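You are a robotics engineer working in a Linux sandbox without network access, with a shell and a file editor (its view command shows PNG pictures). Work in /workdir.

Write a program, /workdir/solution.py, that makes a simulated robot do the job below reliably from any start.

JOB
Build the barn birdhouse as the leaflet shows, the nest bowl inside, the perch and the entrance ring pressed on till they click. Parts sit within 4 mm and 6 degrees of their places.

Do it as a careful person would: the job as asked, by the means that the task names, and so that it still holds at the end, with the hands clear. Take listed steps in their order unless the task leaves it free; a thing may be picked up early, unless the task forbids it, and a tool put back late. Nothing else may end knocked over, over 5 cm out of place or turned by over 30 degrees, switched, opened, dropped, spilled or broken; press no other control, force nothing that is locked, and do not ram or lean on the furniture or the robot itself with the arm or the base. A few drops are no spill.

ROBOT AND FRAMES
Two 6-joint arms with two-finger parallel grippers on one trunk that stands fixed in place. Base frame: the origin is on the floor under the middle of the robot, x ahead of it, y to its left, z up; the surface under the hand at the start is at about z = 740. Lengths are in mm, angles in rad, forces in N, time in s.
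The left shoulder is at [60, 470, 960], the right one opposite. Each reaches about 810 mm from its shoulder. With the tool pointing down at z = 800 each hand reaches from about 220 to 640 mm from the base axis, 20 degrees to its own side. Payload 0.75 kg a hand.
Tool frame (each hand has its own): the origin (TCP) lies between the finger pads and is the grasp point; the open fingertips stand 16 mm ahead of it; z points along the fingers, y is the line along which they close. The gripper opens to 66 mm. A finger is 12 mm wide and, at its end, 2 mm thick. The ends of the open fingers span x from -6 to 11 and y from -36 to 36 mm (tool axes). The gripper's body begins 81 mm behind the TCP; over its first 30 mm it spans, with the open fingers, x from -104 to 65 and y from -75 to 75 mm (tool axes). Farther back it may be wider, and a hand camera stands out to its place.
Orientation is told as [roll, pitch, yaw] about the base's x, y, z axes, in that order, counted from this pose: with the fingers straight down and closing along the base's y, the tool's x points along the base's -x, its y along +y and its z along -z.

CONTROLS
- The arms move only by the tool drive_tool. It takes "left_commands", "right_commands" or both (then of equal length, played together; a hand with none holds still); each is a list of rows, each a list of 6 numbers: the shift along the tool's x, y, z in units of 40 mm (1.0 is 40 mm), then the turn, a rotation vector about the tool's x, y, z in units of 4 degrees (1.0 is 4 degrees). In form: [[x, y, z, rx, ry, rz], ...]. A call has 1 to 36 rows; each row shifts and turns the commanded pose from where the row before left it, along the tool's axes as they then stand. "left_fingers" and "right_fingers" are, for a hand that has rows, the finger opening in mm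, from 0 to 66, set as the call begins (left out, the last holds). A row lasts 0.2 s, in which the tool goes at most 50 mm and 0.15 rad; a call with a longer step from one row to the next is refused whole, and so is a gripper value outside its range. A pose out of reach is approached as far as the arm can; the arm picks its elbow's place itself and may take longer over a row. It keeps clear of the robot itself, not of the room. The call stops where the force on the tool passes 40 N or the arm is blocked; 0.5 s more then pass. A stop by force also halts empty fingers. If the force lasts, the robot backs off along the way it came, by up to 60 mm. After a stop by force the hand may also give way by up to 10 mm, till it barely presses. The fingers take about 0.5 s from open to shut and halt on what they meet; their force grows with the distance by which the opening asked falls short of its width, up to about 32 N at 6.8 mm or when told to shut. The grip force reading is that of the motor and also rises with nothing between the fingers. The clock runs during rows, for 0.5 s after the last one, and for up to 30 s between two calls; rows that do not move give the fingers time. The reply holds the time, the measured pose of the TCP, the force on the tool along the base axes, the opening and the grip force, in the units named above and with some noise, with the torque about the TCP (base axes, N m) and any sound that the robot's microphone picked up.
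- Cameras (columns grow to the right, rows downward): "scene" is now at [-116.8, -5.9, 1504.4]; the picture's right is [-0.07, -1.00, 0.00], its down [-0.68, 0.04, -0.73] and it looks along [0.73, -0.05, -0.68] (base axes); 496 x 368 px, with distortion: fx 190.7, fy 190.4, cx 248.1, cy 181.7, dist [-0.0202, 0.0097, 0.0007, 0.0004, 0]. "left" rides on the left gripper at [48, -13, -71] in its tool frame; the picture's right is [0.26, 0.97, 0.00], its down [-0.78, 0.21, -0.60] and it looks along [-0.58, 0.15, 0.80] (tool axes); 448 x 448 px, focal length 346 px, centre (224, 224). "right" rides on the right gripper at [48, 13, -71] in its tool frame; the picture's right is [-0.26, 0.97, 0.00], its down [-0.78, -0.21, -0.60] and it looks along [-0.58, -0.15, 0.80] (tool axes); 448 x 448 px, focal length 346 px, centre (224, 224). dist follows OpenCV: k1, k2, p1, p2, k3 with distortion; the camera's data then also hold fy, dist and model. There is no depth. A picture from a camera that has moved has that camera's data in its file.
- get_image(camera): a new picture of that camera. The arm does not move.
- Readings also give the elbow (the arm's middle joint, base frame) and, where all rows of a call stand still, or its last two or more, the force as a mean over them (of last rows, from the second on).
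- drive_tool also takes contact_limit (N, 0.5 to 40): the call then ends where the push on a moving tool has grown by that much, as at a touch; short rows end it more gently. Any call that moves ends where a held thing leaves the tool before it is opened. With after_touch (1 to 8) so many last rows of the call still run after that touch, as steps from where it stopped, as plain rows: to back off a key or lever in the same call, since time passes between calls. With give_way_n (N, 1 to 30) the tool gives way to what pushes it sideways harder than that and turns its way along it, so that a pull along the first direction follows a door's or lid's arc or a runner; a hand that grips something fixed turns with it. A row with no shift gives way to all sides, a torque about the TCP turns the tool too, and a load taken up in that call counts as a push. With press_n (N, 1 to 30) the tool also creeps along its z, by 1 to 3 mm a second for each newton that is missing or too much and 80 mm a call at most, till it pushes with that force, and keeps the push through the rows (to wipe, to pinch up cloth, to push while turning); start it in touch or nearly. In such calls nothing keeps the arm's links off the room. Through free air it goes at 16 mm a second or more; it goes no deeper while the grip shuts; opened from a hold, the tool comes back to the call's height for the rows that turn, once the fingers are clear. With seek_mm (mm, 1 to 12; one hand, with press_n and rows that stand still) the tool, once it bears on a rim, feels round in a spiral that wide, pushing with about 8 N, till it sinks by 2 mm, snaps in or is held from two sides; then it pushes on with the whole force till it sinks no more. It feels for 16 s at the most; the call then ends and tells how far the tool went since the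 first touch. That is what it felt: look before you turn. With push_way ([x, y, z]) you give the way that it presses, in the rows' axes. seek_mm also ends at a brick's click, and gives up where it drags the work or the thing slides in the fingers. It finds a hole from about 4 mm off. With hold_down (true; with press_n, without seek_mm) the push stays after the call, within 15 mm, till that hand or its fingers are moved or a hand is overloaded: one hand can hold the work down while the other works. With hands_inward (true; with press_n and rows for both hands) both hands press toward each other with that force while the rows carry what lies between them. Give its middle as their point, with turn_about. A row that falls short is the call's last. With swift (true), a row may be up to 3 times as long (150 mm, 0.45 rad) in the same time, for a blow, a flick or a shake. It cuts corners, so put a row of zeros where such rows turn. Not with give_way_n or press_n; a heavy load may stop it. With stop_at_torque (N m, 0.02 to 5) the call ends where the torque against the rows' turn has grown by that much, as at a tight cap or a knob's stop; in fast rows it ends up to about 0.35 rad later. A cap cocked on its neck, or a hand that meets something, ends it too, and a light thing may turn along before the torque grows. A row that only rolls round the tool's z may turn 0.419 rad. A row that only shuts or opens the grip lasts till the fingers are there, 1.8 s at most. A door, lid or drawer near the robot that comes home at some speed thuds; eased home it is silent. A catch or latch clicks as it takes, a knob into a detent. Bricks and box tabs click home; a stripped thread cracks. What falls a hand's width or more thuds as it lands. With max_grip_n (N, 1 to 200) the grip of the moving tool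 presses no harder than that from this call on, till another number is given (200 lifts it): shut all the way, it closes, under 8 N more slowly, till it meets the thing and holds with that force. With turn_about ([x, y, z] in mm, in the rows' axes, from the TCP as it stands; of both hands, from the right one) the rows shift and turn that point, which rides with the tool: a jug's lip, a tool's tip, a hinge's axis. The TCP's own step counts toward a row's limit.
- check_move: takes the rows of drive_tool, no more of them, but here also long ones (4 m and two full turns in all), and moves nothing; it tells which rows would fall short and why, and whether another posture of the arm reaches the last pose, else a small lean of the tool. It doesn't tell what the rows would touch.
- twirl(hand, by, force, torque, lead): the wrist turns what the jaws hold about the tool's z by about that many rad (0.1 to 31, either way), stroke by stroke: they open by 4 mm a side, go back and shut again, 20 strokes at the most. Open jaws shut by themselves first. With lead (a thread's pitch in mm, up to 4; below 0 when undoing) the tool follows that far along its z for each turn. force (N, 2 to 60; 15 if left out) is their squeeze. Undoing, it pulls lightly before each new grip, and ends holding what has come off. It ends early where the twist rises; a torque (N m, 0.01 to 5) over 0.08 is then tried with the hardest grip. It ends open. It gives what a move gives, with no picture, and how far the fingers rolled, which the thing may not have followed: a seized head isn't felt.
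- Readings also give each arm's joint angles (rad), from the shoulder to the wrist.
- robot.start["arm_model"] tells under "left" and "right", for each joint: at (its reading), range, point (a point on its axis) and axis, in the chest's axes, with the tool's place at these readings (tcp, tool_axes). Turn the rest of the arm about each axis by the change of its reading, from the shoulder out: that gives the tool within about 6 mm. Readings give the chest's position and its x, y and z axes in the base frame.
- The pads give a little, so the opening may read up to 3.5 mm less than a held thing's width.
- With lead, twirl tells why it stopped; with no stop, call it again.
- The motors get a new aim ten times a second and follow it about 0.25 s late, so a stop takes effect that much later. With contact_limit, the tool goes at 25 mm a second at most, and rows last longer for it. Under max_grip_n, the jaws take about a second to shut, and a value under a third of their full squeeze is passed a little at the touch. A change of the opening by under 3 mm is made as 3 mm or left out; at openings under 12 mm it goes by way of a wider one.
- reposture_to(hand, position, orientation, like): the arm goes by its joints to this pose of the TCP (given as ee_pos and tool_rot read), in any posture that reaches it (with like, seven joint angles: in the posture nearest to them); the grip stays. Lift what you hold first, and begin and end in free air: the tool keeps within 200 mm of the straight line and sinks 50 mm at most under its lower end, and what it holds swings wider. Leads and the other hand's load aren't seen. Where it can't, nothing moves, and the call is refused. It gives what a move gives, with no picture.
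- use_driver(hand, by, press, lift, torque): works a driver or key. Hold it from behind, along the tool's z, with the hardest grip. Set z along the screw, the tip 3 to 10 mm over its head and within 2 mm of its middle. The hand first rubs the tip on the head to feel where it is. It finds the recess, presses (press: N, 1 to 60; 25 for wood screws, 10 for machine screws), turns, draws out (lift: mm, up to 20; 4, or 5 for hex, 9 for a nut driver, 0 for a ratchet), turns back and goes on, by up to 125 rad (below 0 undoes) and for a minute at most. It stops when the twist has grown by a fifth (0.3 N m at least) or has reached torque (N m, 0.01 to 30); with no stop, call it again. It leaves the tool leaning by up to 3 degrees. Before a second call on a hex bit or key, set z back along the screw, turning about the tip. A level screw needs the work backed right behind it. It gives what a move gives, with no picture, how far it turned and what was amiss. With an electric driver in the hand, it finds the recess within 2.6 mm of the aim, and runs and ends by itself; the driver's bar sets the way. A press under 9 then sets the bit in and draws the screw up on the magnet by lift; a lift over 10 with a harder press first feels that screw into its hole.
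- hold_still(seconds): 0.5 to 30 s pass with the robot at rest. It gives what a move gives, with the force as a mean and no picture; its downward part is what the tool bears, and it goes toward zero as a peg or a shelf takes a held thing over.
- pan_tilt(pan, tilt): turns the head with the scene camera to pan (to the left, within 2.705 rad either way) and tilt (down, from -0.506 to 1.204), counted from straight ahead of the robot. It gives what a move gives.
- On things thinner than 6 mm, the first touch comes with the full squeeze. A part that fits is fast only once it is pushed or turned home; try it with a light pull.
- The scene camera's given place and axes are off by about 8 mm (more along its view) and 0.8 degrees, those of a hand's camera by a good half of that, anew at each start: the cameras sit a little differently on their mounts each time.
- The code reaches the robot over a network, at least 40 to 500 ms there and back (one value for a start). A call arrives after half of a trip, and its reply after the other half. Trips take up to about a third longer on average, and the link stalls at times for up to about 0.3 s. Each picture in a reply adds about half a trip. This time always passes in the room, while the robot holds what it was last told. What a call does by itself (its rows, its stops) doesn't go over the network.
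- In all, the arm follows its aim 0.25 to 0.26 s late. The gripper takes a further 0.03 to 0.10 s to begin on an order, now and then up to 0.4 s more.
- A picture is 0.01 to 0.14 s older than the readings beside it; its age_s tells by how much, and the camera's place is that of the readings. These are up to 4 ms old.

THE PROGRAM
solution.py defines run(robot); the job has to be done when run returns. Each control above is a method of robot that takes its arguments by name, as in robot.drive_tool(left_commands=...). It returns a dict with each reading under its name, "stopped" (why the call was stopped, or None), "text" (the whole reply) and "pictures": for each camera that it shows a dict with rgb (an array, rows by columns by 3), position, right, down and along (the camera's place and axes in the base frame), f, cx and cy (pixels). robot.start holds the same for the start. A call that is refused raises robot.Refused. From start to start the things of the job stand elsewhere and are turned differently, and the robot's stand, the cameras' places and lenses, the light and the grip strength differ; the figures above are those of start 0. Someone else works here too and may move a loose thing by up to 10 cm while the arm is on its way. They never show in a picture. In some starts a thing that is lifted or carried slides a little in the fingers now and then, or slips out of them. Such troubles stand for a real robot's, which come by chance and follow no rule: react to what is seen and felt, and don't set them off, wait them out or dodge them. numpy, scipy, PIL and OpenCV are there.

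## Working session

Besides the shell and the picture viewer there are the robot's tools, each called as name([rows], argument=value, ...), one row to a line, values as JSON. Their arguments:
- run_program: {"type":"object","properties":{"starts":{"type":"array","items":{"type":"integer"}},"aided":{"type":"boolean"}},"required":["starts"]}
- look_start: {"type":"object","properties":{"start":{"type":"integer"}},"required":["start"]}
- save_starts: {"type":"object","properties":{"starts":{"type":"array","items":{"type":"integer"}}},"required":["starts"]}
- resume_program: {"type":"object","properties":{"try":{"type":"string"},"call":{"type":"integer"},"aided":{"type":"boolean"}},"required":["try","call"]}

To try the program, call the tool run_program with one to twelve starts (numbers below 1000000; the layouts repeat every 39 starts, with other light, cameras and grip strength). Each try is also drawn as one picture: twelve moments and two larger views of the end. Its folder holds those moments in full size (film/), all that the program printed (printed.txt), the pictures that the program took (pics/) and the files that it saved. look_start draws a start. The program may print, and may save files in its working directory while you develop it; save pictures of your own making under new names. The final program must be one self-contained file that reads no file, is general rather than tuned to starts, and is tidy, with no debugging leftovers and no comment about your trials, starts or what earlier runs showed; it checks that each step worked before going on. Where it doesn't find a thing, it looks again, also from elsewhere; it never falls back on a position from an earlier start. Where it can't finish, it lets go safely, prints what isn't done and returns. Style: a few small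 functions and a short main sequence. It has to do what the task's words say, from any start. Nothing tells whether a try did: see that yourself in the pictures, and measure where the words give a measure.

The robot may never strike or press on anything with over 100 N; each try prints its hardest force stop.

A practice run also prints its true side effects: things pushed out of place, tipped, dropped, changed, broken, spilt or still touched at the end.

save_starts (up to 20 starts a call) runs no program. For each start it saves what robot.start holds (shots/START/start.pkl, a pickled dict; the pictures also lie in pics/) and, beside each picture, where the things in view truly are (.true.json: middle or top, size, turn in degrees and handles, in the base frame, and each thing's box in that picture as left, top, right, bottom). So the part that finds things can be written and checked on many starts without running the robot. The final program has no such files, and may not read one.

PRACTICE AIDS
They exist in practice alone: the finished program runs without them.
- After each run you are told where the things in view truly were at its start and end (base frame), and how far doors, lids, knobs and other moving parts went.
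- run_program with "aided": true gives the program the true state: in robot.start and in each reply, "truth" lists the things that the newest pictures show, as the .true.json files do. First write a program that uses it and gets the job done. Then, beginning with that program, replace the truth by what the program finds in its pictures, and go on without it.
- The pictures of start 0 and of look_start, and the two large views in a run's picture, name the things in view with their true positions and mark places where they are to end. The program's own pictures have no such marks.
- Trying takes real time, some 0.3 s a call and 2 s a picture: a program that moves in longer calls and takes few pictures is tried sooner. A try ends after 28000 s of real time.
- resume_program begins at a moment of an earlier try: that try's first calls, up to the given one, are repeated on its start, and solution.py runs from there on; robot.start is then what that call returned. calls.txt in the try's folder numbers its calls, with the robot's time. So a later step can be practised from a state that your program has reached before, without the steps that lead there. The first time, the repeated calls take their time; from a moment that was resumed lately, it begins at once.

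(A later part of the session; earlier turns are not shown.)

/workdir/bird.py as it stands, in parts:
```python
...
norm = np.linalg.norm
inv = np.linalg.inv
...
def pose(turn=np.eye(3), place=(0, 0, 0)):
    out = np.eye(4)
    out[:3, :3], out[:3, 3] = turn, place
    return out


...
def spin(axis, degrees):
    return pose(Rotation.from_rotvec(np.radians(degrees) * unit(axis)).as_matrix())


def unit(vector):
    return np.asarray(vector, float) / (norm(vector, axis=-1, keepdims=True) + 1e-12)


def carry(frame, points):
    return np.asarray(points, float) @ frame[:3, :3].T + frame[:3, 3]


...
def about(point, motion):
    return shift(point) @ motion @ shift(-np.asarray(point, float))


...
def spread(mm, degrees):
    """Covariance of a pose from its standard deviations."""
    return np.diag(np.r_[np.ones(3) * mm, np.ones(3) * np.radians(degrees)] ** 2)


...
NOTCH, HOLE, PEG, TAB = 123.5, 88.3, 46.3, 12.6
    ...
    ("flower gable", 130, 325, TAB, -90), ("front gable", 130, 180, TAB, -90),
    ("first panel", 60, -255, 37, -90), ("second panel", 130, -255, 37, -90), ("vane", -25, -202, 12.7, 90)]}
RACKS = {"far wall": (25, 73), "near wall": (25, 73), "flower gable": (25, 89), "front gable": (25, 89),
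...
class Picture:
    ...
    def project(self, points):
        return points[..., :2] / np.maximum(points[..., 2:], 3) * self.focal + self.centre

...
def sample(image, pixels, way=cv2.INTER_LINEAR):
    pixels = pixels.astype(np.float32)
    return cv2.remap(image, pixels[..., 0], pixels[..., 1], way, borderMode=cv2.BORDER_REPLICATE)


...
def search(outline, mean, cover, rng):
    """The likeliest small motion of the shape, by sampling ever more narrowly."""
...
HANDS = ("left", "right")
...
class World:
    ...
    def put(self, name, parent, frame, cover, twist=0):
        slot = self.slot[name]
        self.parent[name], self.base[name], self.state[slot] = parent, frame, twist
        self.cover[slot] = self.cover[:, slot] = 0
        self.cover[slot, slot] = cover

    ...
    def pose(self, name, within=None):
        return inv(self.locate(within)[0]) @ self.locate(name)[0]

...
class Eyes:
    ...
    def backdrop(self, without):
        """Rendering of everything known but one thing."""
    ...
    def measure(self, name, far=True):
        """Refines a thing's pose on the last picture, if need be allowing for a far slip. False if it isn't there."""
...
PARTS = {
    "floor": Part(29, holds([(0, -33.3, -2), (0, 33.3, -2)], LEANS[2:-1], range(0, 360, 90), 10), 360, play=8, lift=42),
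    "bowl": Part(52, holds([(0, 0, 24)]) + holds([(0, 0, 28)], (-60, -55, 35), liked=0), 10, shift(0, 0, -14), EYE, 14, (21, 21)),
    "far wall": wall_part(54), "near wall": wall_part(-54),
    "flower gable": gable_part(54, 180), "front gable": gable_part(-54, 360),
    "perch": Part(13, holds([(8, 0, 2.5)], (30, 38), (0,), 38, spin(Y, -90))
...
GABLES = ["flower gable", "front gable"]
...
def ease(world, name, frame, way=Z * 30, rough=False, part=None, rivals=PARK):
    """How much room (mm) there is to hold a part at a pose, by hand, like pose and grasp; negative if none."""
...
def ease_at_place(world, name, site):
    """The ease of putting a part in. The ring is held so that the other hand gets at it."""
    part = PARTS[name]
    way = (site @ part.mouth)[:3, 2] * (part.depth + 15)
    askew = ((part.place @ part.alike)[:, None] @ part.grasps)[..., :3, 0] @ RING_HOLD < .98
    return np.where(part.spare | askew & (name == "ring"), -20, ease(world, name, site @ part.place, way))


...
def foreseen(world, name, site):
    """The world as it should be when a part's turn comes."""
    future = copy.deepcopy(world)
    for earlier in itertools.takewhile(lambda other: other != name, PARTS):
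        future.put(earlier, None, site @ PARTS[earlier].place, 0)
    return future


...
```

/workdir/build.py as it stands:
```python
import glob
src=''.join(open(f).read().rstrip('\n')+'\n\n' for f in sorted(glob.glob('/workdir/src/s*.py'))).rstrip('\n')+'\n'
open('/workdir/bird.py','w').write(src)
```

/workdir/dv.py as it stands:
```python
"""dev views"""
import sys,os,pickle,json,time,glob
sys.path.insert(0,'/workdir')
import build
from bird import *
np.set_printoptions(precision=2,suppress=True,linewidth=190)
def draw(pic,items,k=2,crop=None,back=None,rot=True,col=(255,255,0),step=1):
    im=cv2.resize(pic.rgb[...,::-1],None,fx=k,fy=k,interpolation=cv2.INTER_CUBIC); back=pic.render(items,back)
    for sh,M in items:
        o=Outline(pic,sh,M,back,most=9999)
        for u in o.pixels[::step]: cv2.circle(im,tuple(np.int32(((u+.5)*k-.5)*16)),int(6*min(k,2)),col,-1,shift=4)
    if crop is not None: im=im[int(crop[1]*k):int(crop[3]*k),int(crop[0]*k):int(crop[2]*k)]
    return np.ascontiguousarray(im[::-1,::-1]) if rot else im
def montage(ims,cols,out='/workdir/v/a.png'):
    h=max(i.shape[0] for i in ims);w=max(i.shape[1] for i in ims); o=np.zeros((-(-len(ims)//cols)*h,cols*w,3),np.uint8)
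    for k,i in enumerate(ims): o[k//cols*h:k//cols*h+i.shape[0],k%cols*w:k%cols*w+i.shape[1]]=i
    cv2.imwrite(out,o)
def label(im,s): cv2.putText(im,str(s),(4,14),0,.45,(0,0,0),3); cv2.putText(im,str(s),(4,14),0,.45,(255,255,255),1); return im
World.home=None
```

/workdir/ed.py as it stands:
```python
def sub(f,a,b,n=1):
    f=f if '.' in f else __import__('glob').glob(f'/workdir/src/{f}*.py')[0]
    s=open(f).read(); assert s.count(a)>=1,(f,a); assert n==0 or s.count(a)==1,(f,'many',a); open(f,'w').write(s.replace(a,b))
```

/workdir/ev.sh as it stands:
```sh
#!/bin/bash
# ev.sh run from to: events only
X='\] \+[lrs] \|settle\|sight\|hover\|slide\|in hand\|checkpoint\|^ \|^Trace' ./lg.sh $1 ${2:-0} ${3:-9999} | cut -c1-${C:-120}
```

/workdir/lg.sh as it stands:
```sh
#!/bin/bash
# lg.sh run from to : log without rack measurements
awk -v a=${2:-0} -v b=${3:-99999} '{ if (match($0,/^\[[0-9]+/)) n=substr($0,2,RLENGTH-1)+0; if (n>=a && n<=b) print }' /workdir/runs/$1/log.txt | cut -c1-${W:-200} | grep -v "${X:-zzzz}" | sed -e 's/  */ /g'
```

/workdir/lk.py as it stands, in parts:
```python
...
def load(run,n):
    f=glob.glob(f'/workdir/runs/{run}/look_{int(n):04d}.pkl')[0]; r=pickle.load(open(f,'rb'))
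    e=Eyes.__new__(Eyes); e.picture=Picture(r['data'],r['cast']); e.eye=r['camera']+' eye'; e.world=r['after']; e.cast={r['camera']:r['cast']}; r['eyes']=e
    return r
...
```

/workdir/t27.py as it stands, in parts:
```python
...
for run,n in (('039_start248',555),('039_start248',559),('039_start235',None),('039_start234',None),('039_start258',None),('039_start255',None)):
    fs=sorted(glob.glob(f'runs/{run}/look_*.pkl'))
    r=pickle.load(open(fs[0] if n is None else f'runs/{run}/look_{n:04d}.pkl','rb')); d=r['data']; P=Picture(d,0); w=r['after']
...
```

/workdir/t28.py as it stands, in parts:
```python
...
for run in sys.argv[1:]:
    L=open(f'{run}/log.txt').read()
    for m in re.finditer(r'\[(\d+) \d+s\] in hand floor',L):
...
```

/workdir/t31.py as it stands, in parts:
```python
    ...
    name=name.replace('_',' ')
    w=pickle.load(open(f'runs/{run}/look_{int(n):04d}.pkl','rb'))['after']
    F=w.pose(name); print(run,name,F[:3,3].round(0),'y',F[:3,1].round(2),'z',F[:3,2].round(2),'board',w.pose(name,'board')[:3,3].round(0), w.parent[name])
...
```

```bash
cd /workdir && cat > t33.py <<'E'
"""t33.py run a b part: gable/beam state along the looks"""
from dv import *
np.set_printoptions(precision=1,suppress=True,linewidth=190)
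run,a,b,name=sys.argv[1],int(sys.argv[2]),int(sys.argv[3]),sys.argv[4].replace('_',' '); step=int(sys.argv[5]) if len(sys.argv)>5 else 2
fs=[f for f in sorted(glob.glob(f'runs/{run}/look_*.pkl')) if a<=int(f[-8:-4])<=b]
for f in fs[1::step]:
    w=pickle.load(open(f,'rb'))['after']
    if name not in w.parent: continue
    M=PARTS[name].mouth; out=[]
    for g,y in zip(GABLES,(54,-54)):
        F=w.pose(g,'floor')@inv(w.base[g]); p=M[:3,3]+Y*y; out.append((carry(F,p)-p)@M[:3,:3])
    P=w.pose(name,'floor'); hs=sorted([carry(inv(M)@P,(x,0,4.2)) for x in (54,-54)],key=lambda p:-p[1])
    print(f[-8:-4],'tabs',*out,'holes',hs[0]-[0,54,4],hs[1]-[0,-54,4],'beam',(w.pose('beam','floor')-PARTS['beam'].place)[:3,3])
E
python t33.py 046_start361 430 560 first_panel; python lk.py 046_start361 456 457 478 479 c=2
```

```text
0431 tabs [0.7 0.5 0.3] [ 0.6 -0.4  0.4] holes [ 156.5 -281.9  -43.5] [ 157.9 -281.8  -42.5] beam [ 1.   1.1 -0.7]
0436 tabs [0.7 0.5 0.3] [ 0.6 -0.4  0.4] holes [ 156.3 -281.3  -44. ] [ 157.8 -281.3  -42.5] beam [ 1.   1.1 -0.7]
0444 tabs [0.7 1.4 0.3] [0.3 0.3 0.2] holes [-5.  -1.3 22.4] [-4.  -1.3 23.7] beam [ 0.8  1.7 -0.9]
0448 tabs [0.5 1.5 0.2] [0.2 0.2 0. ] holes [-0.8  0.7  6.6] [-0.5  0.7  6.7] beam [ 0.8  1.6 -0.9]
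0456 tabs [0.2 1.5 0. ] [ 0.1  0.2 -0. ] holes [-0.6  1.5  0.7] [-0.3  1.5  0.3] beam [ 0.8  1.5 -1. ]
0459 tabs [ 0.2  1.6 -0. ] [-0.   0.2  0.1] holes [1.8 0.1 1.3] [1.8 0.1 1.9] beam [ 0.7  1.4 -1. ]
0466 tabs [ 0.1  1.6 -0.1] [-0.1  0.1  0.1] holes [0.2 1.1 0.1] [-0.1  1.1  0.4] beam [ 0.7  1.3 -1. ]
0469 tabs [ 0.2  1.6 -0.1] [-0.2  0.2  0.1] holes [0.1 0.5 4.8] [0.1 0.5 5.1] beam [ 0.8  1.3 -1. ]
0478 tabs [-0.   1.5 -0.2] [0.  0.1 0.1] holes [1.2 1.5 0.6] [0.4 1.5 0.9] beam [ 0.7  1.2 -1.1]
0481 tabs [-0.1  1.4 -0.3] [-0.2 -0.1 -0.1] holes [2.  0.2 2.7] [1.2 0.2 2.9] beam [ 0.8  1.1 -1.1]
0492 tabs [-0.2  1.2 -0.3] [-0.1  0.  -0.1] holes [-0.4  0.3  2.2] [-1.   0.4  1.4] beam [ 0.8  1.2 -1.1]
0495 tabs [-0.1  1.4 -0.3] [-0.1  0.8 -0.2] holes [-0.6  1.6 -0.4] [-0.6  1.6 -0.7] beam [ 0.8  1.4 -1. ]
0498 tabs [-0.2  0.7 -0.3] [-0.2  0.1 -0. ] holes [ 1.4 -0.1  4.4] [ 1.1 -0.1  4.7] beam [ 0.7  0.6 -1. ]
0507 tabs [-0.3  0.9 -0.4] [-0.3 -0.1 -0.1] holes [ 1.6  0.9 -0. ] [1.3 0.9 0. ] beam [ 0.8  0.5 -1. ]
0510 tabs [-0.2  1.3 -0.4] [-0.1 -1.3 -0.1] holes [-1.6  1.1  1.2] [-0.7  1.1  0.1] beam [ 0.7 -0.6 -0.9]
0513 tabs [-0.4  1.1 -0.4] [-0.4 -1.4 -0.1] holes [ 0.8 -0.2  4.2] [ 0.7 -0.2  4.5] beam [ 0.8 -0.8 -0.8]
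0519 tabs [-0.3  0.9 -0.4] [-0.3 -2.  -0.1] holes [ 0.  -0.8  1.1] [-0.7 -0.8  0.4] beam [ 0.7 -1.2 -0.8]
0522 tabs [-0.4  1.7 -0.5] [-0.2 -1.8  0.1] holes [-0.2 -0.7  1.1] [-0.7 -0.7  0.1] beam [ 0.6 -0.7 -0.8]
0525 tabs [-0.2  1.4 -0.4] [-0.2 -2.2  0. ] holes [-0.3  0.3  5.6] [-1.2  0.3  5.3] beam [ 0.6 -1.2 -0.9]
0533 tabs [-0.2  1.6 -0.3] [-0.3 -2.  -0.1] holes [-0.2  1.   0.8] [-0.9  1.   0.5] beam [ 0.6 -1.  -0.8]
0536 tabs [-0.5  2.7 -0.4] [ 0.1 -2.6 -0.1] holes [-1.6  1.1  1.3] [-1.1  1.1  0.5] beam [ 0.6 -0.9 -0.9]
0539 tabs [-0.9  2.9 -0.4] [ 0.3 -1.5  0.1] holes [-2.2  1.7  1.3] [-1.3  1.7  0.3] beam [ 0.6  0.9 -0.9]
0542 tabs [-0.6  1.1 -0.4] [-0.4 -3.7 -0.1] holes [ 0.9 -0.   4. ] [ 0.3 -0.   4.1] beam [ 0.7 -1.5 -0.8]
0547 tabs [-1.4  1.1 -0.5] [-0.8 -3.  -0.1] holes [-1.3 -1.7 -0.6] [-1.4 -1.7 -0.5] beam [ 0.4 -1.7 -0.8]
0550 tabs [-1.1  4.3 -0.4] [ 0.1 -1.   0. ] holes [-1.5 -0.8  0.7] [-1.6 -0.8 -0.3] beam [ 0.4  1.3 -0.9]
0553 tabs [-0.3  5.2 -0.2] [-0.6  0.8 -0.2] holes [-0.   1.6 -0.3] [-0.7  1.6 -1.9] beam [ 0.3  2.2 -0.8]
0559 tabs [-0.4  4.  -0.2] [ 0.4 -2.1  0.1] holes [-2.1  3.4 24.5] [-1.9  3.4 24.4] beam [ 0.3  1.7 -1.1]
```

View /workdir/v/a.png

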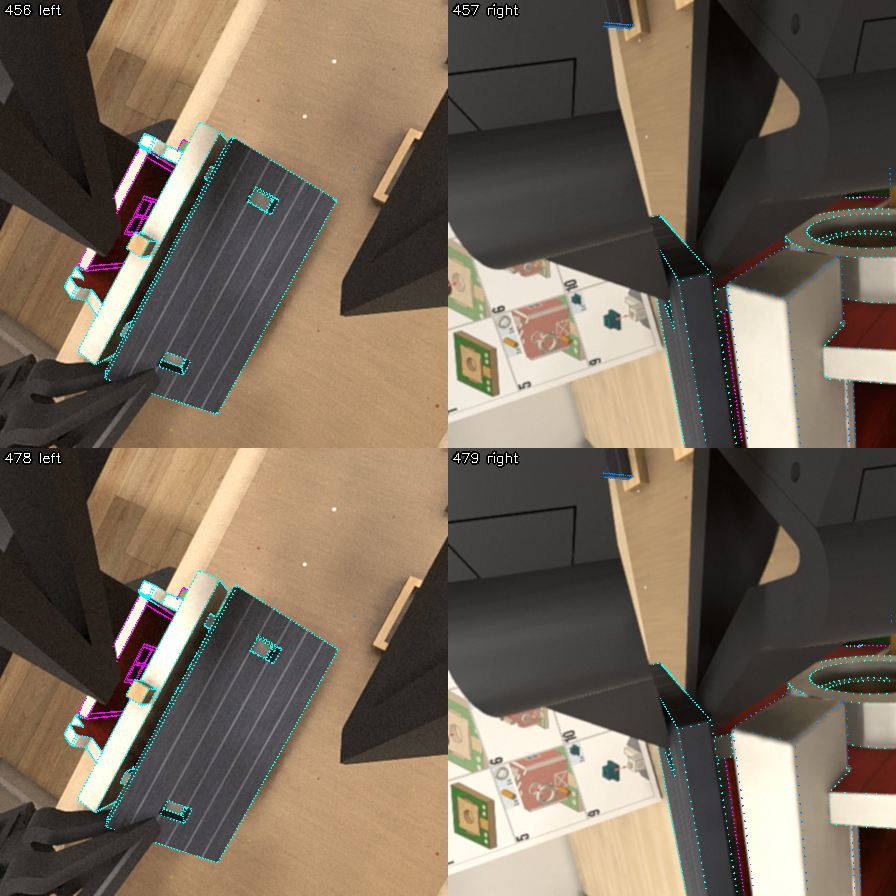

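```bash
cd /workdir && cat > t34.py <<'E'
import glob,re,sys,pickle
from dv import *
rows=[]
for d in sorted(sum([glob.glob(f'runs/{r}_*') for r in sys.argv[1:]],[])):
    try: L=open(d+'/log.txt').read().split('\n')
    except: continue
    st=None; splay=None; nud=False; cnt={}; first={}
    for l in L:
        m=re.search(r'splay (-?[\d.]+)',l)
        if m: splay=float(m[1])
        if 'nudge' in l: nud=True
        m=re.search(r'in hand ([a-z ]+) ',l)
        if m: st=m[1]
        if st and 'panel' in st:
            if '] hover' in l:
                cnt[st]=cnt.get(st,-1)+1
                if cnt[st]==1: first[st]=int(l[1:].split()[0])
    if 'first panel' in first:
        fs=[f for f in sorted(glob.glob(d+'/look_*.pkl')) if int(f[-8:-4])<=first['first panel']]
        w=pickle.load(open(fs[-1],'rb'))['after']
        ys=[carry(w.pose(g,'floor'),Z*NOTCH)[1] for g in GABLES]
        rows.append((round(ys[0]-ys[1]-108,1),round(ys[0]-54,1),round(ys[1]+54,1),round(splay,1),'N' if nud else '',cnt['first panel'],cnt.get('second panel'),d[5:].replace('_start','/')))
for r in sorted(rows): print(*r,end=' | ')
E
python t34.py 036 037 039 041 044 045 046; echo; python t33.py 046_start316 574 690 first_panel 4
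```

```text
-0.8 -1.2 -0.4 6.3 N 4 1 039/237 | -0.7 0.2 0.9 -0.6  44 None 046/316 | -0.5 -1.8 -1.4 3.0 N 2 1 044/273 | -0.3 -0.6 -0.3 0.7  1 4 039/242 | -0.3 -0.4 -0.0 -0.3  1 1 044/271 | -0.3 0.2 0.5 2.0 N 2 4 039/244 | 0.0 -0.1 -0.2 0.5  2 1 041/260 | -0.0 0.0 0.0 1.3 N 3 1 037/224 | 0.0 0.1 0.0 1.3 N 44 None 045/205 | 0.0 0.3 0.3 0.6  3 5 046/359 | -0.0 0.4 0.4 0.2  1 5 036/205 | 0.0 0.7 0.7 3.5 N 5 1 046/357 | -0.0 0.7 0.8 1.6 N 1 2 046/358 | 0.1 -1.2 -1.3 0.6  1 1 036/211 | 0.1 -0.2 -0.4 0.6  1 1 037/217 | 0.1 0.0 -0.1 0.7  6 2 041/294 | 0.1 -0.0 -0.1 0.9  1 2 039/234 | 0.1 0.7 0.6 0.3  3 1 036/198 | 0.1 0.8 0.7 -0.0  1 3 036/196 | 0.1 0.8 0.7 1.6 N 3 4 041/291 | 0.2 -0.2 -0.4 0.9  4 4 037/203 | 0.2 0.0 -0.2 0.5  5 1 036/195 | 0.2 0.2 -0.1 2.1 N 2 3 039/239 | 0.2 0.3 0.1 1.6 N 1 2 041/261 | 0.2 0.3 0.1 2.2 N 5 1 036/207 | 0.2 0.4 0.2 5.1 N 1 8 037/233 | 0.2 0.6 0.4 1.9 N 1 1 037/225 | 0.3 -0.2 -0.5 0.7  1 3 039/240 | 0.3 -0.1 -0.4 7.0 N 1 3 041/287 | 0.3 0.0 -0.3 3.7 N 1 1 037/216 | 0.3 0.1 -0.2 0.6  5 2 046/270 | 0.3 0.3 0.0 1.5 N 2 None 045/212 | 0.3 0.5 0.1 0.8  4 1 037/223 | 0.3 1.1 0.8 2.5 N 1 1 044/269 | 0.4 -0.0 -0.5 1.4 N 12 1 045/202 | 0.4 0.1 -0.3 2.0 N 1 1 046/139 | 0.4 0.7 0.3 3.1 N 5 1 039/246 | 0.5 -0.5 -1.1 1.3  5 2 036/215 | 0.5 0.1 -0.4 1.9 N 4 1 045/207 | 0.5 0.3 -0.2 1.7 N 4 1 046/356 | 0.5 0.4 -0.2 1.0  1 6 036/197 | 0.5 0.5 0.0 0.8  2 1 041/263 | 0.5 0.9 0.3 0.5  2 4 036/220 | 0.6 0.2 -0.4 1.6 N 2 1 041/266 | 0.6 0.3 -0.3 1.2  4 1 041/262 | 0.6 0.6 0.0 0.9  4 1 046/362 | 0.6 0.8 0.2 1.0  1 2 044/330 | 0.6 0.8 0.2 1.8 N 5 7 036/200 | 0.6 1.0 0.4 1.6 N 4 2 041/265 | 0.6 1.1 0.5 -0.1  1 1 039/235 | 0.7 -0.4 -1.1 1.1  1 1 036/201 | 0.7 0.0 -0.6 1.1  4 1 039/255 | 0.7 0.4 -0.3 1.1  1 1 037/204 | 0.7 0.8 0.1 0.8  1 None 045/204 | 0.7 0.8 0.1 0.9  4 2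 044/272 | 0.8 0.5 -0.3 1.8 N 1 2 037/227 | 0.8 0.8 -0.0 0.7  1 1 044/268 | 0.8 0.8 0.0 1.7 N 2 7 041/248 | 0.8 0.9 0.1 1.7 N 2 2 044/267 | 0.8 0.9 0.2 0.9  4 None 044/316 | 0.8 1.0 0.2 0.4  2 2 041/264 | 0.8 1.1 0.2 1.0  43 None 046/361 | 0.9 1.0 0.1 7.3 N 2 5 044/275 | 1.0 1.3 0.3 0.8  3 1 046/360 | 1.1 1.2 0.2 1.2  4 4 037/209 | 1.2 0.4 -0.8 1.0  3 None 045/201 | 1.2 0.9 -0.3 1.2  5 2 036/213 | 1.3 0.8 -0.5 1.0  2 1 037/228 | 1.3 0.9 -0.4 1.0  5 1 044/274 | 1.3 1.6 0.2 1.1  1 1 046/190 | 1.4 -0.2 -1.6 1.0  13 3 039/258 | 2.1 2.0 -0.1 0.9  1 1 044/355 | 
0577 tabs [-0.1  0.1 -0.2] [ 0.1  1.3 -0.1] holes [-2.2 -0.6  6.1] [-3.  -0.5  5. ] beam [ 0.5 -0.1 -1.1]
0588 tabs [-0.4  0.4 -0.4] [-0.2  0.6 -0.2] holes [1.1 1.1 1.5] [1.7 1.1 1.5] beam [ 0.2 -0.2 -1. ]
0600 tabs [-0.2  0.5 -0.3] [-0.5  0.3 -0.2] holes [-0.7 -1.1  4.7] [-1.4 -1.1  4.9] beam [ 0.4  0.  -1. ]
0611 tabs [-0.4  0.4 -0.1] [-0.6  0.2  0.1] holes [-0.9  0.9  6.3] [-1.2  0.9  6. ] beam [ 0.5 -0.  -0.9]
0623 tabs [-0.   0.7 -0. ] [-0.7  0.3 -0.1] holes [-0.6  0.4  0.1] [0.  0.4 1.4] beam [ 0.3  0.1 -0.8]
0631 tabs [-1.   1.  -0.3] [-0.5  0.1 -0. ] holes [-1.5  0.9 -0.2] [-0.6  0.9 -0.2] beam [-0.2  0.2 -0.9]
0637 tabs [-0.2  0.7 -0.1] [-0.7  0.2  0. ] holes [-0.4  0.5  6.1] [-0.8  0.5  5.9] beam [-0.4 -0.  -0.7]
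0648 tabs [-0.   0.7  0.1] [-0.4  0.3 -0.1] holes [-2.4  0.1  0.2] [-2.5  0.1  0.6] beam [-0.4  0.  -0.7]
0661 tabs [-0.6  1.  -0.1] [-0.5  0.2 -0.1] holes [-1.   1.6 -0.1] [-0.4  1.6 -0.3] beam [-0.2  0.3 -0.8]
0667 tabs [-0.4  0.6 -0.2] [-0.7  0.1 -0.2] holes [-0.6 -0.4 -0. ] [-1.  -0.4  0.6] beam [ 0.2  0.2 -0.8]
0679 tabs [-0.4  0.4 -0.2] [-0.7 -0.  -0.1] holes [-0.7 -1.1  0.1] [-0.4 -1.1  0. ] beam [ 0.2  0.  -0.8]
0685 tabs [-1.2  2.6 -0.2] [-0.7 -0.2 -0.2] holes [ 0.2  1.  -0. ] [0.4 1.  1.1] beam [ 0.2  2.  -0.5]
```

```bash
cd /workdir && ls runs/045_start205/look_* | tail -30 | head -2; python lk.py 046_start316 539@first_panel 541@first_panel 587@first_panel 045_start205 $(ls runs/045_start205/look_* | tail -30 | head -3 | sed 's/.*look_0*//; s/.pkl/@first_panel/') c=3
```

```text
runs/045_start205/look_1128.pkl
runs/045_start205/look_1129.pkl
```

View /workdir/v/a.png

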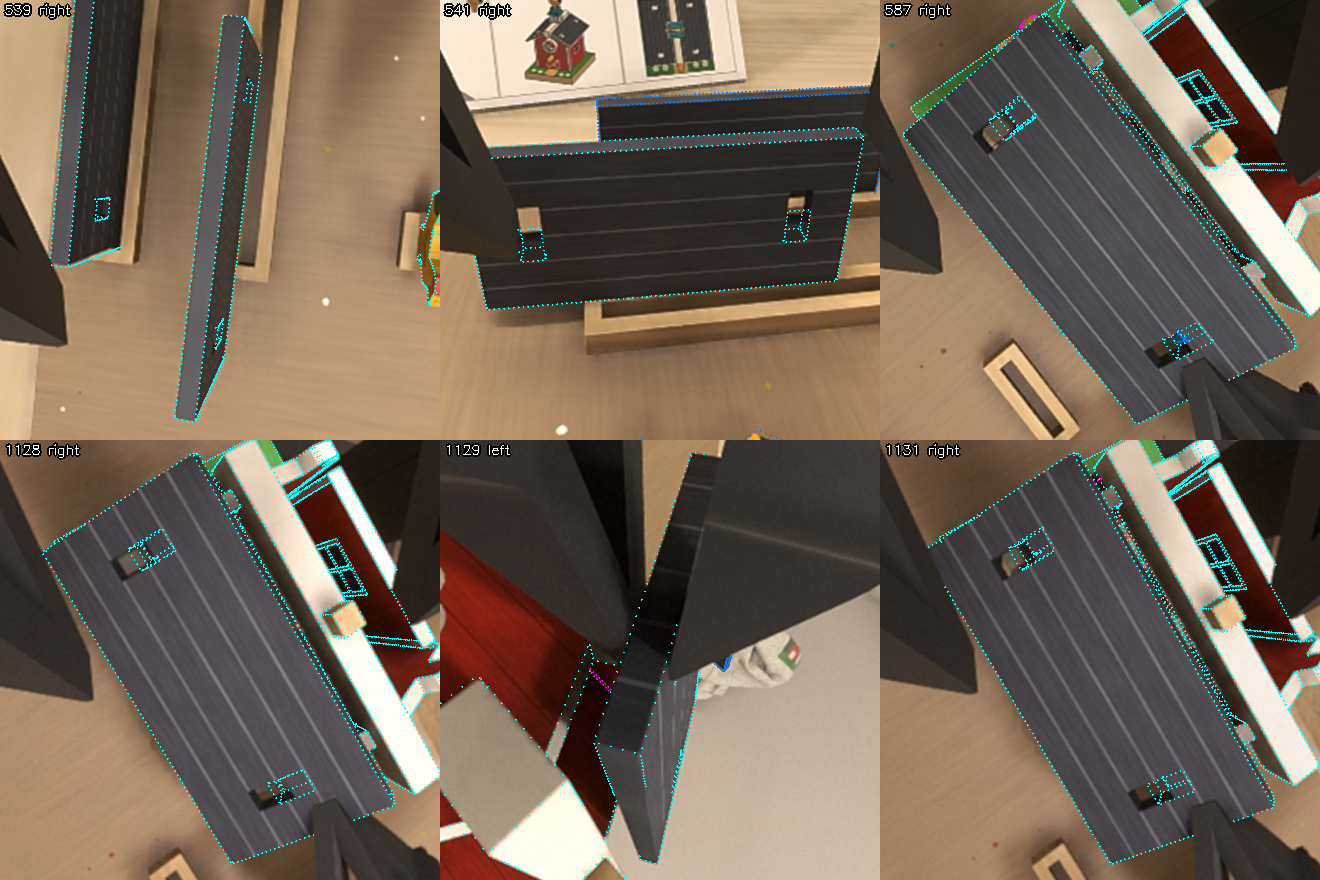

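```bash
cd /workdir && sed -n 95,227p src/s3_vision.py; grep -n "def panel_shape" -A14 src/s2_shapes.py; grep -n "def about" -A4 src/s1_geometry.py
```

```text
    pixels = pixels.astype(np.float32)
    return cv2.remap(image, pixels[..., 0], pixels[..., 1], way, borderMode=cv2.BORDER_REPLICATE)


class Outline:
    """The visible edges of a posed shape, and how well the picture bears them out nearby."""

    def __init__(self, picture, shape, frame, backdrop, most=360):
        near, paints = picture.render([(shape, frame)], backdrop)
        self.shown, self.paints = near > backdrop[0], paints
        points, along, facing = shape.edges.transpose(1, 0, 2)
        seen = carry(frame, points)
        pixels = picture.project(seen)
        tangent = picture.project(carry(frame, points + along * .1)) - pixels
        farthest = sample(cv2.erode(near, np.ones((3, 3))), pixels[None], cv2.INTER_NEAREST)[0]
        keep = (seen[:, 2] > 20) & picture.inside(pixels, 4) & (farthest * (seen[:, 2] - .7) < 1)
        keep &= np.abs((facing @ frame[:3, :3].T * unit(seen)).sum(1)) < .12
        keep &= norm(tangent, axis=1) * seen[:, 2] > .025 * picture.focal
        keep = np.flatnonzero(keep)
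        keep = keep[::1 + len(keep) // most]
        self.picture, self.count = picture, len(keep)
        self.points, self.pixels, self.depth = points[keep], pixels[keep], seen[keep, 2]
        self.normal = unit(tangent[keep])[:, ::-1] * [-1, 1]
        if self.count:
            sides = self.pixels[:, None] + self.normal[:, None] * np.array([[-2.2], [2.2]])
            self.sides = sample(paints, sides, cv2.INTER_NEAREST)
            self.unlike = np.abs(self.sides[:, 0] - self.sides[:, 1]) > .2
        across = (np.c_[self.normal, -(self.normal * picture.rays(self.pixels)[:, :2]).sum(1)]
                  * picture.focal / self.depth[:, None]) @ frame[:3, :3]
        self.slope = np.c_[across, np.cross(self.points, across)]

    def scan(self, reach):
        """Scores half-pixel steps across every edge sample."""
        self.steps = np.arange(-reach - 2.5, reach + 2.51, .5)
        line = self.pixels[:, None] + self.normal[:, None] * self.steps[:, None]
        aside = self.normal[:, None, ::-1] * [1, -1]
        light = sum(sample(self.picture.light, line + k * aside, cv2.INTER_CUBIC) for k in (-1, 0, 1)) / 3
        tint = sample(self.picture.tint, line)
        self.steps = self.steps[5:-5]
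        self.rise = norm(light[:, 6:-4] - light[:, 4:-6], axis=2)
        contrast = self.rise / (norm(light[:, 5:-5], axis=2) + .03)
        left, right = self.sides[:, :1], self.sides[:, 1:]
        before, after = tint[:, :-10], tint[:, 10:]
        fits = (likeness(before, left) + .1) * (likeness(after, right) + .1)
        swapped = likeness(before, right) * likeness(after, left)
        self.score = np.tanh(contrast / .12) ** 2 * fits ** .5 * fits / (fits + swapped * self.unlike[:, None])
        peak = np.zeros_like(self.rise, bool)
        peak[:, 1:-1] = (self.rise[:, 1:-1] >= self.rise[:, 2:]) & (self.rise[:, 1:-1] > self.rise[:, :-2])
        self.score *= peak

    def support(self, offsets, blur):
        """Mean score of each row of pixel offsets, forgiving errors of about blur pixels."""
        soft = self.score.copy()
        for k in range(1, min(int(5 * blur), len(self.steps) - 1) + 1):
            fade = np.exp(-.5 * (k / 2 / blur) ** 2)
            soft[:, k:] = np.maximum(soft[:, k:], self.score[:, :-k] * fade)
            soft[:, :-k] = np.maximum(soft[:, :-k], self.score[:, k:] * fade)
        index = np.clip(np.rint((offsets - self.steps[0]) * 2).astype(int), 0, len(self.steps) - 1)
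        return soft[np.arange(self.count), index].mean(-1)

    def nearest(self, offsets, blur):
        """Offset and score of the best edge near the expected offset of every sample."""
        rows = np.arange(self.count)
        weighed = self.score * np.exp(-.5 * ((self.steps - offsets[:, None]) / blur) ** 2)
        best = np.clip(weighed.argmax(1), 1, len(self.steps) - 2)
        a, b, c = [self.rise[rows, best + k] for k in (-1, 0, 1)]
        fine = np.clip(.25 * (a - c) / np.minimum(a - 2 * b + c, -1e-9), -.25, .25)
        return self.steps[best] + fine, self.score[rows, best]


def search(outline, mean, cover, rng):
    """The likeliest small motion of the shape, by sampling ever more narrowly."""
    centre, width, penalty = mean, cover * 1.3, inv(cover) * .6 / min(outline.count, 120)
    for _ in range(6):
        draws = rng.multivariate_normal(centre, width, 700, method="eigh")
        blur = np.sqrt(np.mean(((outline.slope @ width) * outline.slope).sum(1)))
        value = outline.support(draws @ outline.slope.T, np.clip(blur * .35, .7, 4))
        value -= (((draws - mean) @ penalty) * (draws - mean)).sum(1) * .25
        best = draws[np.argsort(-value)[:25]]
        centre, width = best[:12].mean(0), np.cov(best.T) * .9 + width * .08
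        if blur < 1.5:
            break
    return centre


def polish(outline, twist, mean, cover):
    """Least squares on the nearest edges. Gives the motion and the picture's share of the equations."""
    error = np.hypot(.35, .17 * outline.picture.focal / outline.depth)
    for blur in (2, 1.5, 1, 1):
        found, score = outline.nearest(outline.slope @ twist, blur)
        miss = (found - outline.slope @ twist) / (error * blur * 1.2)
        weight = np.minimum(score * 2, 1) / (1 + miss ** 2) ** 2
        scaled = outline.slope.T * weight / error ** 2 / max(1, weight.sum() / 40)
        matrix, vector = scaled @ outline.slope, scaled @ found
        twist = np.linalg.solve(matrix + inv(cover), vector + inv(cover) @ mean)
    return twist, matrix, vector, score * np.exp(-.25 * miss ** 2)


def backing(outline, scores):
    """How well the edge samples are borne out, above all those that fix the shape along its least certain axis."""
    contrast = norm(np.diff(expected(outline.sides), axis=1)[:, 0] / [.7, .4, .4], axis=1)
    telling = np.clip(contrast ** 2, .15, 1)
    fixing = (outline.slope[:, :3].T * outline.depth / outline.picture.focal) ** 2 * telling
    mean = scores @ telling / telling.sum()
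    return .25 * mean + .75 * ((fixing @ scores + mean) / (fixing.sum(1) + 1)).min()


class Fit:
    """A shape's pose in the camera's frame, refined on the picture from an uncertain guess."""

    def __init__(self, picture, shape, guess, cover, backdrop, start=np.zeros(6)):
        self.frame, self.quality, self.count, self.surprise, self.fill = guess @ to_pose(start), 0, 0, 0, 0
        rng, width = np.random.default_rng(0), cover / (8 if start.any() else 1)
        for turn in range(3):
            outline = Outline(picture, shape, self.frame, backdrop)
            self.count = outline.count
            if outline.count < 8:
                return
            doubt = np.sqrt(((outline.slope @ width) * outline.slope).sum(1))
            outline.scan(int(np.clip(np.percentile(doubt, 90) * 3 + 3, 4, 40)))
            mean = to_twist(inv(self.frame) @ guess)
            twist = search(outline, np.zeros(6), width, rng) if doubt.mean() > .8 else np.zeros(6)
            twist, self.matrix, vector, scores = polish(outline, twist, mean, cover)
            self.vector = vector - self.matrix @ twist
            self.frame = self.frame @ to_pose(twist)
            moved = np.abs(outline.slope @ twist).mean()
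            width = inv(inv(cover) + self.matrix / (1 + moved ** 2 * 4))
            if moved < .7:
                break
        self.fill = likeness(picture.tint[outline.shown], outline.paints[outline.shown]).sum() / (outline.shown.sum() + 1)
        self.quality = backing(outline, scores) + .15 * self.fill
        offset = to_twist(inv(guess) @ self.frame)
        self.surprise = np.sqrt(offset @ inv(cover) @ offset)
126:def panel_shape():
127-    holes = [rect(9.7, 16.3, side * 54.2, 4.2) for side in (-1, 1)]
128-    return Shape([(-76, -4, -37), (76, 4, 37)]).prism(rect(152, 74), -4, 4, "navy", None, UPRIGHT, holes)
129-
130-
131-def beam_shape():
132-    shape = Shape([(-7, -76, 0), (7, 76, 24)], [(-7, -49, -4), (7, 49, 0)], [(-5, -5, 24), (5, 5, 35)])
133-    shape.prism(rect(14, 152), 0, 24, "white").pit(rect(14, 98), 0, -4, "white")
134-    return shape.prism(rect(10, 10), 24.03, 35, "wood")
135-
136-
137-def cupola_shape():
138-    socket = rect(10.8, 10.8)
139-    shape = Shape([(-14, -14, 0), (14, 14, 28)], [(-5, -5, 28), (5, 5, 35)])
140-    shape.prism(rect(28, 28), 0, 28, "white", ends=([socket], [])).pit(socket, 0, 11, "shade")
66:def about(point, motion):
67-    return shift(point) @ motion @ shift(-np.asarray(point, float))
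68-
69-
70-def adjoint(frame):
```

```bash
cd /workdir && cat > t35.py <<'E'
from lk import *
import re
for d in sorted(glob.glob('runs/045_*')+glob.glob('runs/046_start316')+glob.glob('runs/046_start252')):
    L=open(d+'/log.txt').read().split('\n'); name=None
    for l in L:
        m=re.search(r'[lr] spot ([a-z ]+):',l)
        if m and m[1] in RACKED: name=m[1]; continue
        if name and f' {name}: ok' in l:
            n=int(l[1:].split()[0]); r=load(d[5:],n); e=r['eyes']; bd=e.backdrop(name)
            mid=SHAPES[name].boxes[0].mean(0); F=e.world.pose(name,e.eye)
            q=[Fit(e.picture,SHAPES[name],F@about(mid,spin(a,t)),spread(3,2),bd).quality for a,t in ((X,0),(X,180),(Y,180),(Z,180),(Y,90),(Y,-90))]
            print(d[5:],n,name,np.round(q,2),'face',round(abs(F[:3,1]@unit(F[:3,3])),2)); name=None
E
python t35.py
```

```text
045_start200 231 far wall [0.83 0.47 0.48 0.83 0.27 0.31] face 0.69
045_start200 280 near wall [0.85 0.4  0.37 0.85 0.26 0.25] face 0.97
045_start201 126 far wall [0.83 0.4  0.38 0.83 0.29 0.29] face 0.97
045_start201 193 near wall [0.79 0.33 0.36 0.8  0.31 0.31] face 0.98
045_start202 220 flower gable [0.64 0.28 0.31 0.66 0.12 0.12] face 0.98
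045_start202 366 front gable [0.7  0.25 0.23 0.58 0.13 0.13] face 0.86
045_start202 903 vane [0.61 0.13 0.12 0.35 0.11 0.15] face 0.97
045_start203 137 far wall [0.87 0.38 0.4  0.87 0.29 0.28] face 0.98
045_start203 244 flower gable [0.83 0.38 0.38 0.85 0.12 0.13] face 0.99
045_start204 557 first panel [0.7  0.66 0.66 0.7  0.11 0.12] face 0.99
045_start205 116 far wall [0.89 0.43 0.42 0.88 0.3  0.3 ] face 0.95
045_start205 251 flower gable [0.73 0.34 0.32 0.72 0.15 0.14] face 0.92
045_start205 612 first panel [0.66 0.7  0.69 0.66 0.11 0.11] face 0.42
045_start206 149 near wall [0.91 0.35 0.36 0.91 0.28 0.32] face 0.97
045_start206 298 front gable [0.7  0.32 0.27 0.59 0.11 0.1 ] face 0.95
045_start207 169 far wall [0.81 0.41 0.42 0.8  0.23 0.18] face 0.79
045_start207 263 flower gable [0.77 0.32 0.33 0.77 0.15 0.13] face 0.68
045_start207 608 first panel [0.69 0.69 0.69 0.69 0.21 0.13] face 0.96
045_start207 812 vane [0.57 0.19 0.21 0.44 0.18 0.18] face 1.0
045_start207 820 vane [0.47 0.2  0.12 0.36 0.12 0.13] face 0.95
045_start208 249 flower gable [0.69 0.32 0.33 0.69 0.12 0.12] face 0.98
045_start211 182 flower gable [0.72 0.36 0.36 0.73 0.14 0.14] face 0.96
045_start211 255 front gable [0.59 0.22 0.22 0.56 0.17 0.14] face 0.23
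045_start212 196 near wall [0.96 0.37 0.38 0.95 0.28 0.37] face 0.77
045_start212 311 front gable [0.68 0.32 0.35 0.5  0.15 0.16] face 0.7
046_start252 230 flower gable [0.92 0.49 0.43 0.99 0.16 0.19] face 0.99
046_start252 288 flower gable [0.95 0.43 0.45 0.94 0.15 0.14] face 1.0
046_start316 541 first panel [0.7  0.78 0.79 0.7  0.17 0.17] face 0.78
```

```bash
cd /workdir && cat > t36.py <<'E'
from lk import *
for run,n,name in [('045_start204',557,'first panel'),('045_start205',612,'first panel'),('045_start207',608,'first panel'),('046_start316',541,'first panel'),('046_start316',587,'first panel'),('045_start205',1128,'first panel'),('046_start361',456,'first panel'),('046_start361',444,'first panel'),('046_start316',573,'first panel')]:
    try: r=load(run,n)
    except: print('no',n); continue
    e=r['eyes']; F=e.world.pose(name,e.eye); face=4*np.sign(inv(F)[1,3])
    pts=np.array([[[(s*x,face,u*z) for s in (1,-1) for z in (6,8,10)] for x in (54,44)] for u in (1,-1)])
    t=np.array([sample(e.picture.tint,e.picture.project(carry(F,p))) for p in pts])
    print(run,n,np.round(norm((t[:,0]-t[:,1])*[1,3,3],axis=2).mean(1),2), np.round(abs(t[:,0]-t[:,1])[...,0].mean(1),2))
E
python t36.py
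```

```text
045_start204 557 [0.82 0.06] [0.31 0.05]
045_start205 612 [0.05 0.63] [0.02 0.55]
045_start207 608 [1.47 0.06] [0.55 0.03]
046_start316 541 [0.07 1.36] [0.03 1.08]
046_start316 587 [0.03 0.88] [0.03 0.33]
045_start205 1128 [0.03 0.79] [0.02 0.24]
046_start361 456 [0.62 0.07] [0.41 0.01]
046_start361 444 [0.89 0.06] [0.13 0.02]
no 573
```

```bash
cd /workdir && python - <<'E'
from ed import sub
sub('s7','''    def brightness(self, name, points):
        """How bright the last picture is at the darker of these points of a thing."""
        pixels = self.picture.project(carry(self.world.pose(name, self.eye), points))
        return np.percentile(sample(self.picture.tint, pixels[None])[..., 0], 25)
''','''    def tints(self, name, points):
        return sample(self.picture.tint, self.picture.project(carry(self.world.pose(name, self.eye), points))[None])[0]

    def brightness(self, name, points):
        """How bright the last picture is at the darker of these points of a thing."""
        return np.percentile(self.tints(name, points)[:, 0], 25)

    def orient_panel(self, name):
        """Tells on a face-on picture which long edge of a panel its holes are nearer to."""
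        world, parent = self.world, self.world.parent[name]
        face = 4 * np.sign(world.pose(self.eye, name)[1, 3])
        holes = np.array([[(x, face, z * up) for x in (54, -54) for z in (6, 8, 10)] for up in (1, -1)])
        above, below = [norm(self.tints(name, points) - self.tints(name, points * [.8, 1, 1])) for points in holes]
        log('orient panel', above, below)
        if below > above:
            world.put(name, parent, world.pose(name, parent) @ spin(X, 180), spread(1.5, 1.5))
''')
sub('s9','''                if self.eyes.measure(name):
                    return True
                if self.world.parent[name] not in HANDS:
''','''                if self.eyes.measure(name):
                    if "panel" in name and self.world.parent[name] not in HANDS:
                        self.eyes.orient_panel(name)
                    return True
                if self.world.parent[name] not in HANDS:
''')
E
python build.py; ./ev.sh 046_start270 640 776 | grep -v "spot score\|haul" | tail -32; echo; ./ev.sh 046_start252 215 332 | cut -c1-150
```

```text
[710 1370s] off cupola 1.4 1.0
[713 1382s] orient hat 3.4835274 4.881824
[713 1382s] plan hat right 10.2 z [-0. -0.5 -0.87]
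[720 1394s] gripped hat 25.4 [ 0.03 0.88 0.3 0.01 -0.23 -0.31]
[728 1412s] hampered? 0.8 10.7 0.7
[740 1426s] lean 0.0 [np.float64(55.6), np.float64(-54.0)]
[744 1431s] splay False
[744 1431s] off hat 0.3 0.6
[744 1431s] plan vane right 0.3 z [ 0. -0.34 -0.94]
[744 1431s] handle (np.float64(14.0), 38, 'right')
[752 1450s] board moved [-26.09 -3.78 0. ] -3.22454527261733
[756 1457s] board [ 427.42 -223. 746.02 -0.07 -0.02 0.84]
[756 1457s] plan vane right -1.5 z [-0. -0.62 -0.79]
[756 1457s] handle (np.float64(14.0), 86, 'right')
[764 1473s] board moved [-26.14 -5.83 0. ] -3.1400734975613602
[768 1481s] board [ 411.61 -224.49 746.11 -0.05 -0.06 -1.22]
[768 1481s] plan vane right -2.8 z [-0. -0.17 -0.98]
[768 1481s] TROUBLE the vane is out of reach
[768 1481s] plan vane right -2.8 z [-0. -0.17 -0.98]
[768 1481s] TROUBLE the vane is out of reach
[768 1481s] plan vane right -2.8 z [-0. -0.17 -0.98]
[768 1481s] TROUBLE the vane is out of reach
[768 1481s] plan vane right -2.8 z [-0. -0.17 -0.98]
[768 1481s] TROUBLE the vane is out of reach
[768 1481s] plan vane right -2.8 z [-0. -0.17 -0.98]
[768 1481s] TROUBLE the vane is out of reach
[768 1481s] plan vane right -2.8 z [-0. -0.17 -0.98]
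[768 1481s] TROUBLE the vane is out of reach
[768 1481s] Traceback (most recent call last):
bird.Trouble: the vane is out of reach

[768 1481s] handle (np.float64(13.039534482460889), 37, 'right')

[221 556s] gripped flower gable 7.3 [ 1.36 -0.31 0.34 0.21 0.14 0.12]
[224 562s] !! drive_tool stopped in row 5 (left hand): the held thing left the tool; the commanded pose is now the measu
[224 562s] TROUBLE the flower gable is not where it was
[228 569s] spot score flower gable 1.0
[230 588s] plan flower gable right -15.4 z [-0.77 0. -0.64]
[230 588s] raising flower gable left -3.1 z [ 0.99 -0.13 -0. ]
[230 588s] handle (np.float64(14.0), 2, 'left')
[230 588s] relay ring right 11.832100785569788 [ 335.74 -176.15 751.4 ]
[243 615s] gripped ring 46.8 [-0.43 1.72 0.31 0.3 0.77 -0.12]
[250 626s] set down [-0.41 -0.45 1.36 -0.01 0.03 -0.15]
[253 630s] plan flower gable right -15.4 z [-0.77 0. -0.64]
[253 630s] raising flower gable left -1.6 z [ 0.84 -0.54 -0. ]
[253 630s] handle (np.float64(14.0), 2, 'left')
[259 646s] haul [-28. 0. 0.] [0. 0. 0.] [-4.6, -0.7, -1.2]
[260 648s] haul [-19.36 -1.52 -0.09] [-16. 0. 0.] [17.7, -6.4, -1.6]
[261 650s] haul [-5.78 -2.6 -0.1 ] [-31.95 -1.25 -0.08] [15.8, -4.6, -1.1]
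[262 651s] haul [-0.98 -3.35 -0.14] [-37.73 -3.86 -0.18] [17.2, -2.9, -1.5]
[262 651s] board moved [-26.67 3.36 0. ] 3.15801738977985
[266 660s] board [ 439.98 -122.13 744.9 0.22 -0.14 2.85]
[266 660s] plan flower gable right -15.4 z [-0.77 0. -0.64]
[266 660s] raising flower gable left -3.1 z [ 0.99 -0.13 -0. ]
[266 660s] handle (np.float64(13.333333333333334), 13, 'left')
[271 671s] haul [-28. 0. 0.] [0. 0. 0.] [-5.3, 2.6, -1.8]
[272 673s] haul [-17.02 -1.01 -0.07] [-16. 0. 0.] [17.2, -10.3, -4.0]
[273 675s] haul [-5.4 -2.28 0.26] [-31.97 -0.94 -0.06] [17.7, -8.8, -3.6]
[274 677s] haul [ 0.19 -2.31 0.07] [-37.37 -3.22 0.2 ] [16.7, -6.8, -4.3]
[274 677s] board moved [-28.14 2.31 -0. ] 3.3183096680825983
[278 684s] board [ 424.48 -119.98 744.89 0.24 -0.17 5.05]
[278 684s] plan flower gable right -15.4 z [-0.77 0. -0.64]
[278 684s] raising flower gable left -3.1 z [ 0.99 -0.13 -0. ]
[278 684s] touching 12.0
[283 699s] raked [-70. -0. -0.] [-62.4 -0.73 0.26]
[286 706s] spot score flower gable 1.03
[288 723s] plan flower gable right -15.4 z [ 0.77 -0. -0.64]
[288 723s] raising flower gable left 5.6 z [ 0.65 0.28 -0.71]
[295 736s] gripped flower gable 15.0 [ 0.39 -0. -0.01 -0.3 0.04 0.1 ]
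[296 739s] !! drive_tool stopped in row 10 (left hand): the held thing left the tool; the commanded pose is now the meas
[296 739s] TROUBLE the left arm was stopped
[296 739s] passing 75 (np.float64(6.849362959120931), -74, array([-0.77, 0.83, 0.66, -1.34, 1.35, 0.92]))
[298 752s] TROUBLE the flower gable is not where it was
[302 760s] spot score flower gable 0.16
[305 771s] spot score flower gable 0.15
[308 783s] spot score flower gable 0.15
[310 786s] spot score flower gable 0.15
[313 796s] spot score flower gable 0.15
[315 800s] spot score flower gable 0.15
[317 803s] spot score flower gable 0.15
[320 815s] spot score flower gable 0.17
[322 818s] spot score flower gable 0.15
[325 828s] spot score flower gable 0.15
[327 833s] spot score flower gable 0.15
[330 847s] spot score flower gable 0.17
[330 847s] TROUBLE the flower gable is not where it was
```

```bash
cd /workdir && ./ev.sh 046_start270 0 744 | grep "plan\|board\|TROUBLE" | cut -c1-90; cat > t37.py <<'E'
from dv import *
import bird
bird.log=lambda *a: print('  log',*a)
np.set_printoptions(precision=1,suppress=True,linewidth=190)
run,n,name=sys.argv[1:4]; name=name.replace('_',' ')
w=pickle.load(open(f'runs/{run}/look_{int(n):04d}.pkl','rb'))['after']
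site=w.pose('floor'); print(site[:3,3],w.pose(name)[:3,3]); f=foreseen(w,name,site)
print('pick',ease(f,name,f.pose(name)).max(1)); print('rough',ease(f,name,f.pose(name),rough=True).max(1)); print('place',ease_at_place(f,name,site).max(1))
part=PARTS[name]; way=(site @ part.mouth)[:3, 2] * (part.depth + 15)
print('rough',ease(f,name,site@part.place,way,rough=True).max(1))
E
python t37.py 046_start270 744 vane
```

```text
[4 9s] spot score board 0.7
[108 308s] plan floor right 10.8 z [ 0.34 0. -0.94]
[127 347s] plan bowl right 10.5 z [-0.5 0. -0.87]
[152 384s] plan far wall left 10.2 z [ 0.64 -0. -0.77]
[195 449s] plan near wall right 9.7 z [-0.77 0. -0.64]
[236 516s] plan flower gable left -4.0 z [ 0.77 -0. -0.64]
[254 547s] plan flower gable left -4.0 z [ 0.77 -0. -0.64]
[266 572s] board moved [-24.84 4.05 0. ] 2.8764459360812
[270 580s] board [ 485.13 -219.92 746.03 -0.21 -0.05 1.77]
[270 580s] plan flower gable left 6.7 z [ 0.77 -0. -0.64]
[308 653s] plan front gable left -16.6 z [ 0.64 -0. -0.77]
[319 686s] board moved [-46.79 2.52 0. ] 5.373748555069132
[323 694s] board [ 460.81 -218.25 746.45 -0.25 0.01 5.23]
[323 694s] plan front gable left 2.2 z [ 0.77 -0. -0.64]
[372 795s] plan perch right 8.4 z [ 0.79 0. -0.62]
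[450 925s] plan ring right 9.7 z [ 0.09 0.33 -0.94]
[491 998s] plan beam right 10.4 z [ 0. 0.5 -0.87]
[522 1062s] plan first panel right 3.3 z [ 0.77 -0. -0.64]
[605 1186s] plan second panel right 1.2 z [ 0.64 -0. -0.77]
[614 1210s] board moved [-25.54 -5.26 -0. ] -3.1997249243379287
[618 1219s] board [ 443.98 -221.02 745.98 -0.11 0.03 2.94]
[618 1219s] plan second panel right 3.6 z [ 0.77 -0. -0.64]
[670 1303s] plan cupola left 9.9 z [-0.34 0. -0.94]
[673 1316s] TROUBLE the cupola is not where it was
[675 1319s] plan cupola left 9.9 z [-0.34 0. -0.94]
[713 1382s] plan hat right 10.2 z [-0. -0.5 -0.87]
[744 1431s] plan vane right 0.3 z [ 0. -0.34 -0.94]
[337.    8.4 770.7] [ 429.8 -423.4  759.3]
pick [[-16.8 -16.8 -16.8 -16.9 -16.9 -17.  -17.  -17.  -17.  -17.  -17.1 -17.2 -17.3 -17.4 -17.5 -17.5 -17.5 -17.4 -17.4 -17.4]
 [ -7.6  -9.1 -10.7 -10.8 -10.5 -10.2  -9.2 -11.9  -6.4  -6.7  -9.   -8.9  -9.1   0.3  12.   12.   12.   12.   10.9   9.4]]
rough [[-16.8 -16.8 -16.8 -16.9 -16.9 -17.  -17.  -17.  -17.  -17.  -17.1 -17.2 -17.3 -17.4 -17.5 -17.5 -17.5 -17.4 -17.4 -17.4]
 [ -7.6  -9.1 -10.7 -10.8 -10.5 -10.2  -9.2 -11.9  -6.4  -6.7  -9.   -8.9  -9.1   0.3  12.   12.   12.   12.   10.9   9.4]]
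place [[ 10.8  11.4  11.7   9.9 -17.8 -17.8 -17.8 -17.8 -17.8 -17.7 -19.5 -16.3 -16.2 -16.2 -16.1   7.2   8.8  10.   10.2  10.4]
 [-18.3 -16.4 -16.3 -16.3 -16.2  -2.9   7.8   9.3  10.3  10.4  10.9  11.3  11.2   8.5 -17.8 -17.8 -17.8 -17.7 -17.7 -17.6]]
rough [[ 10.8  11.4  11.7   9.9 -17.8 -17.8 -17.8 -17.8 -17.8 -17.7 -19.5 -16.3 -16.2 -16.2 -16.1   7.2   8.8  10.   10.2  10.4]
 [-18.3 -16.4 -16.3 -16.3 -16.2  -2.9   7.8   9.3  10.3  10.4  10.9  11.3  11.2   8.5 -17.8 -17.8 -17.8 -17.7 -17.7 -17.6]]
```

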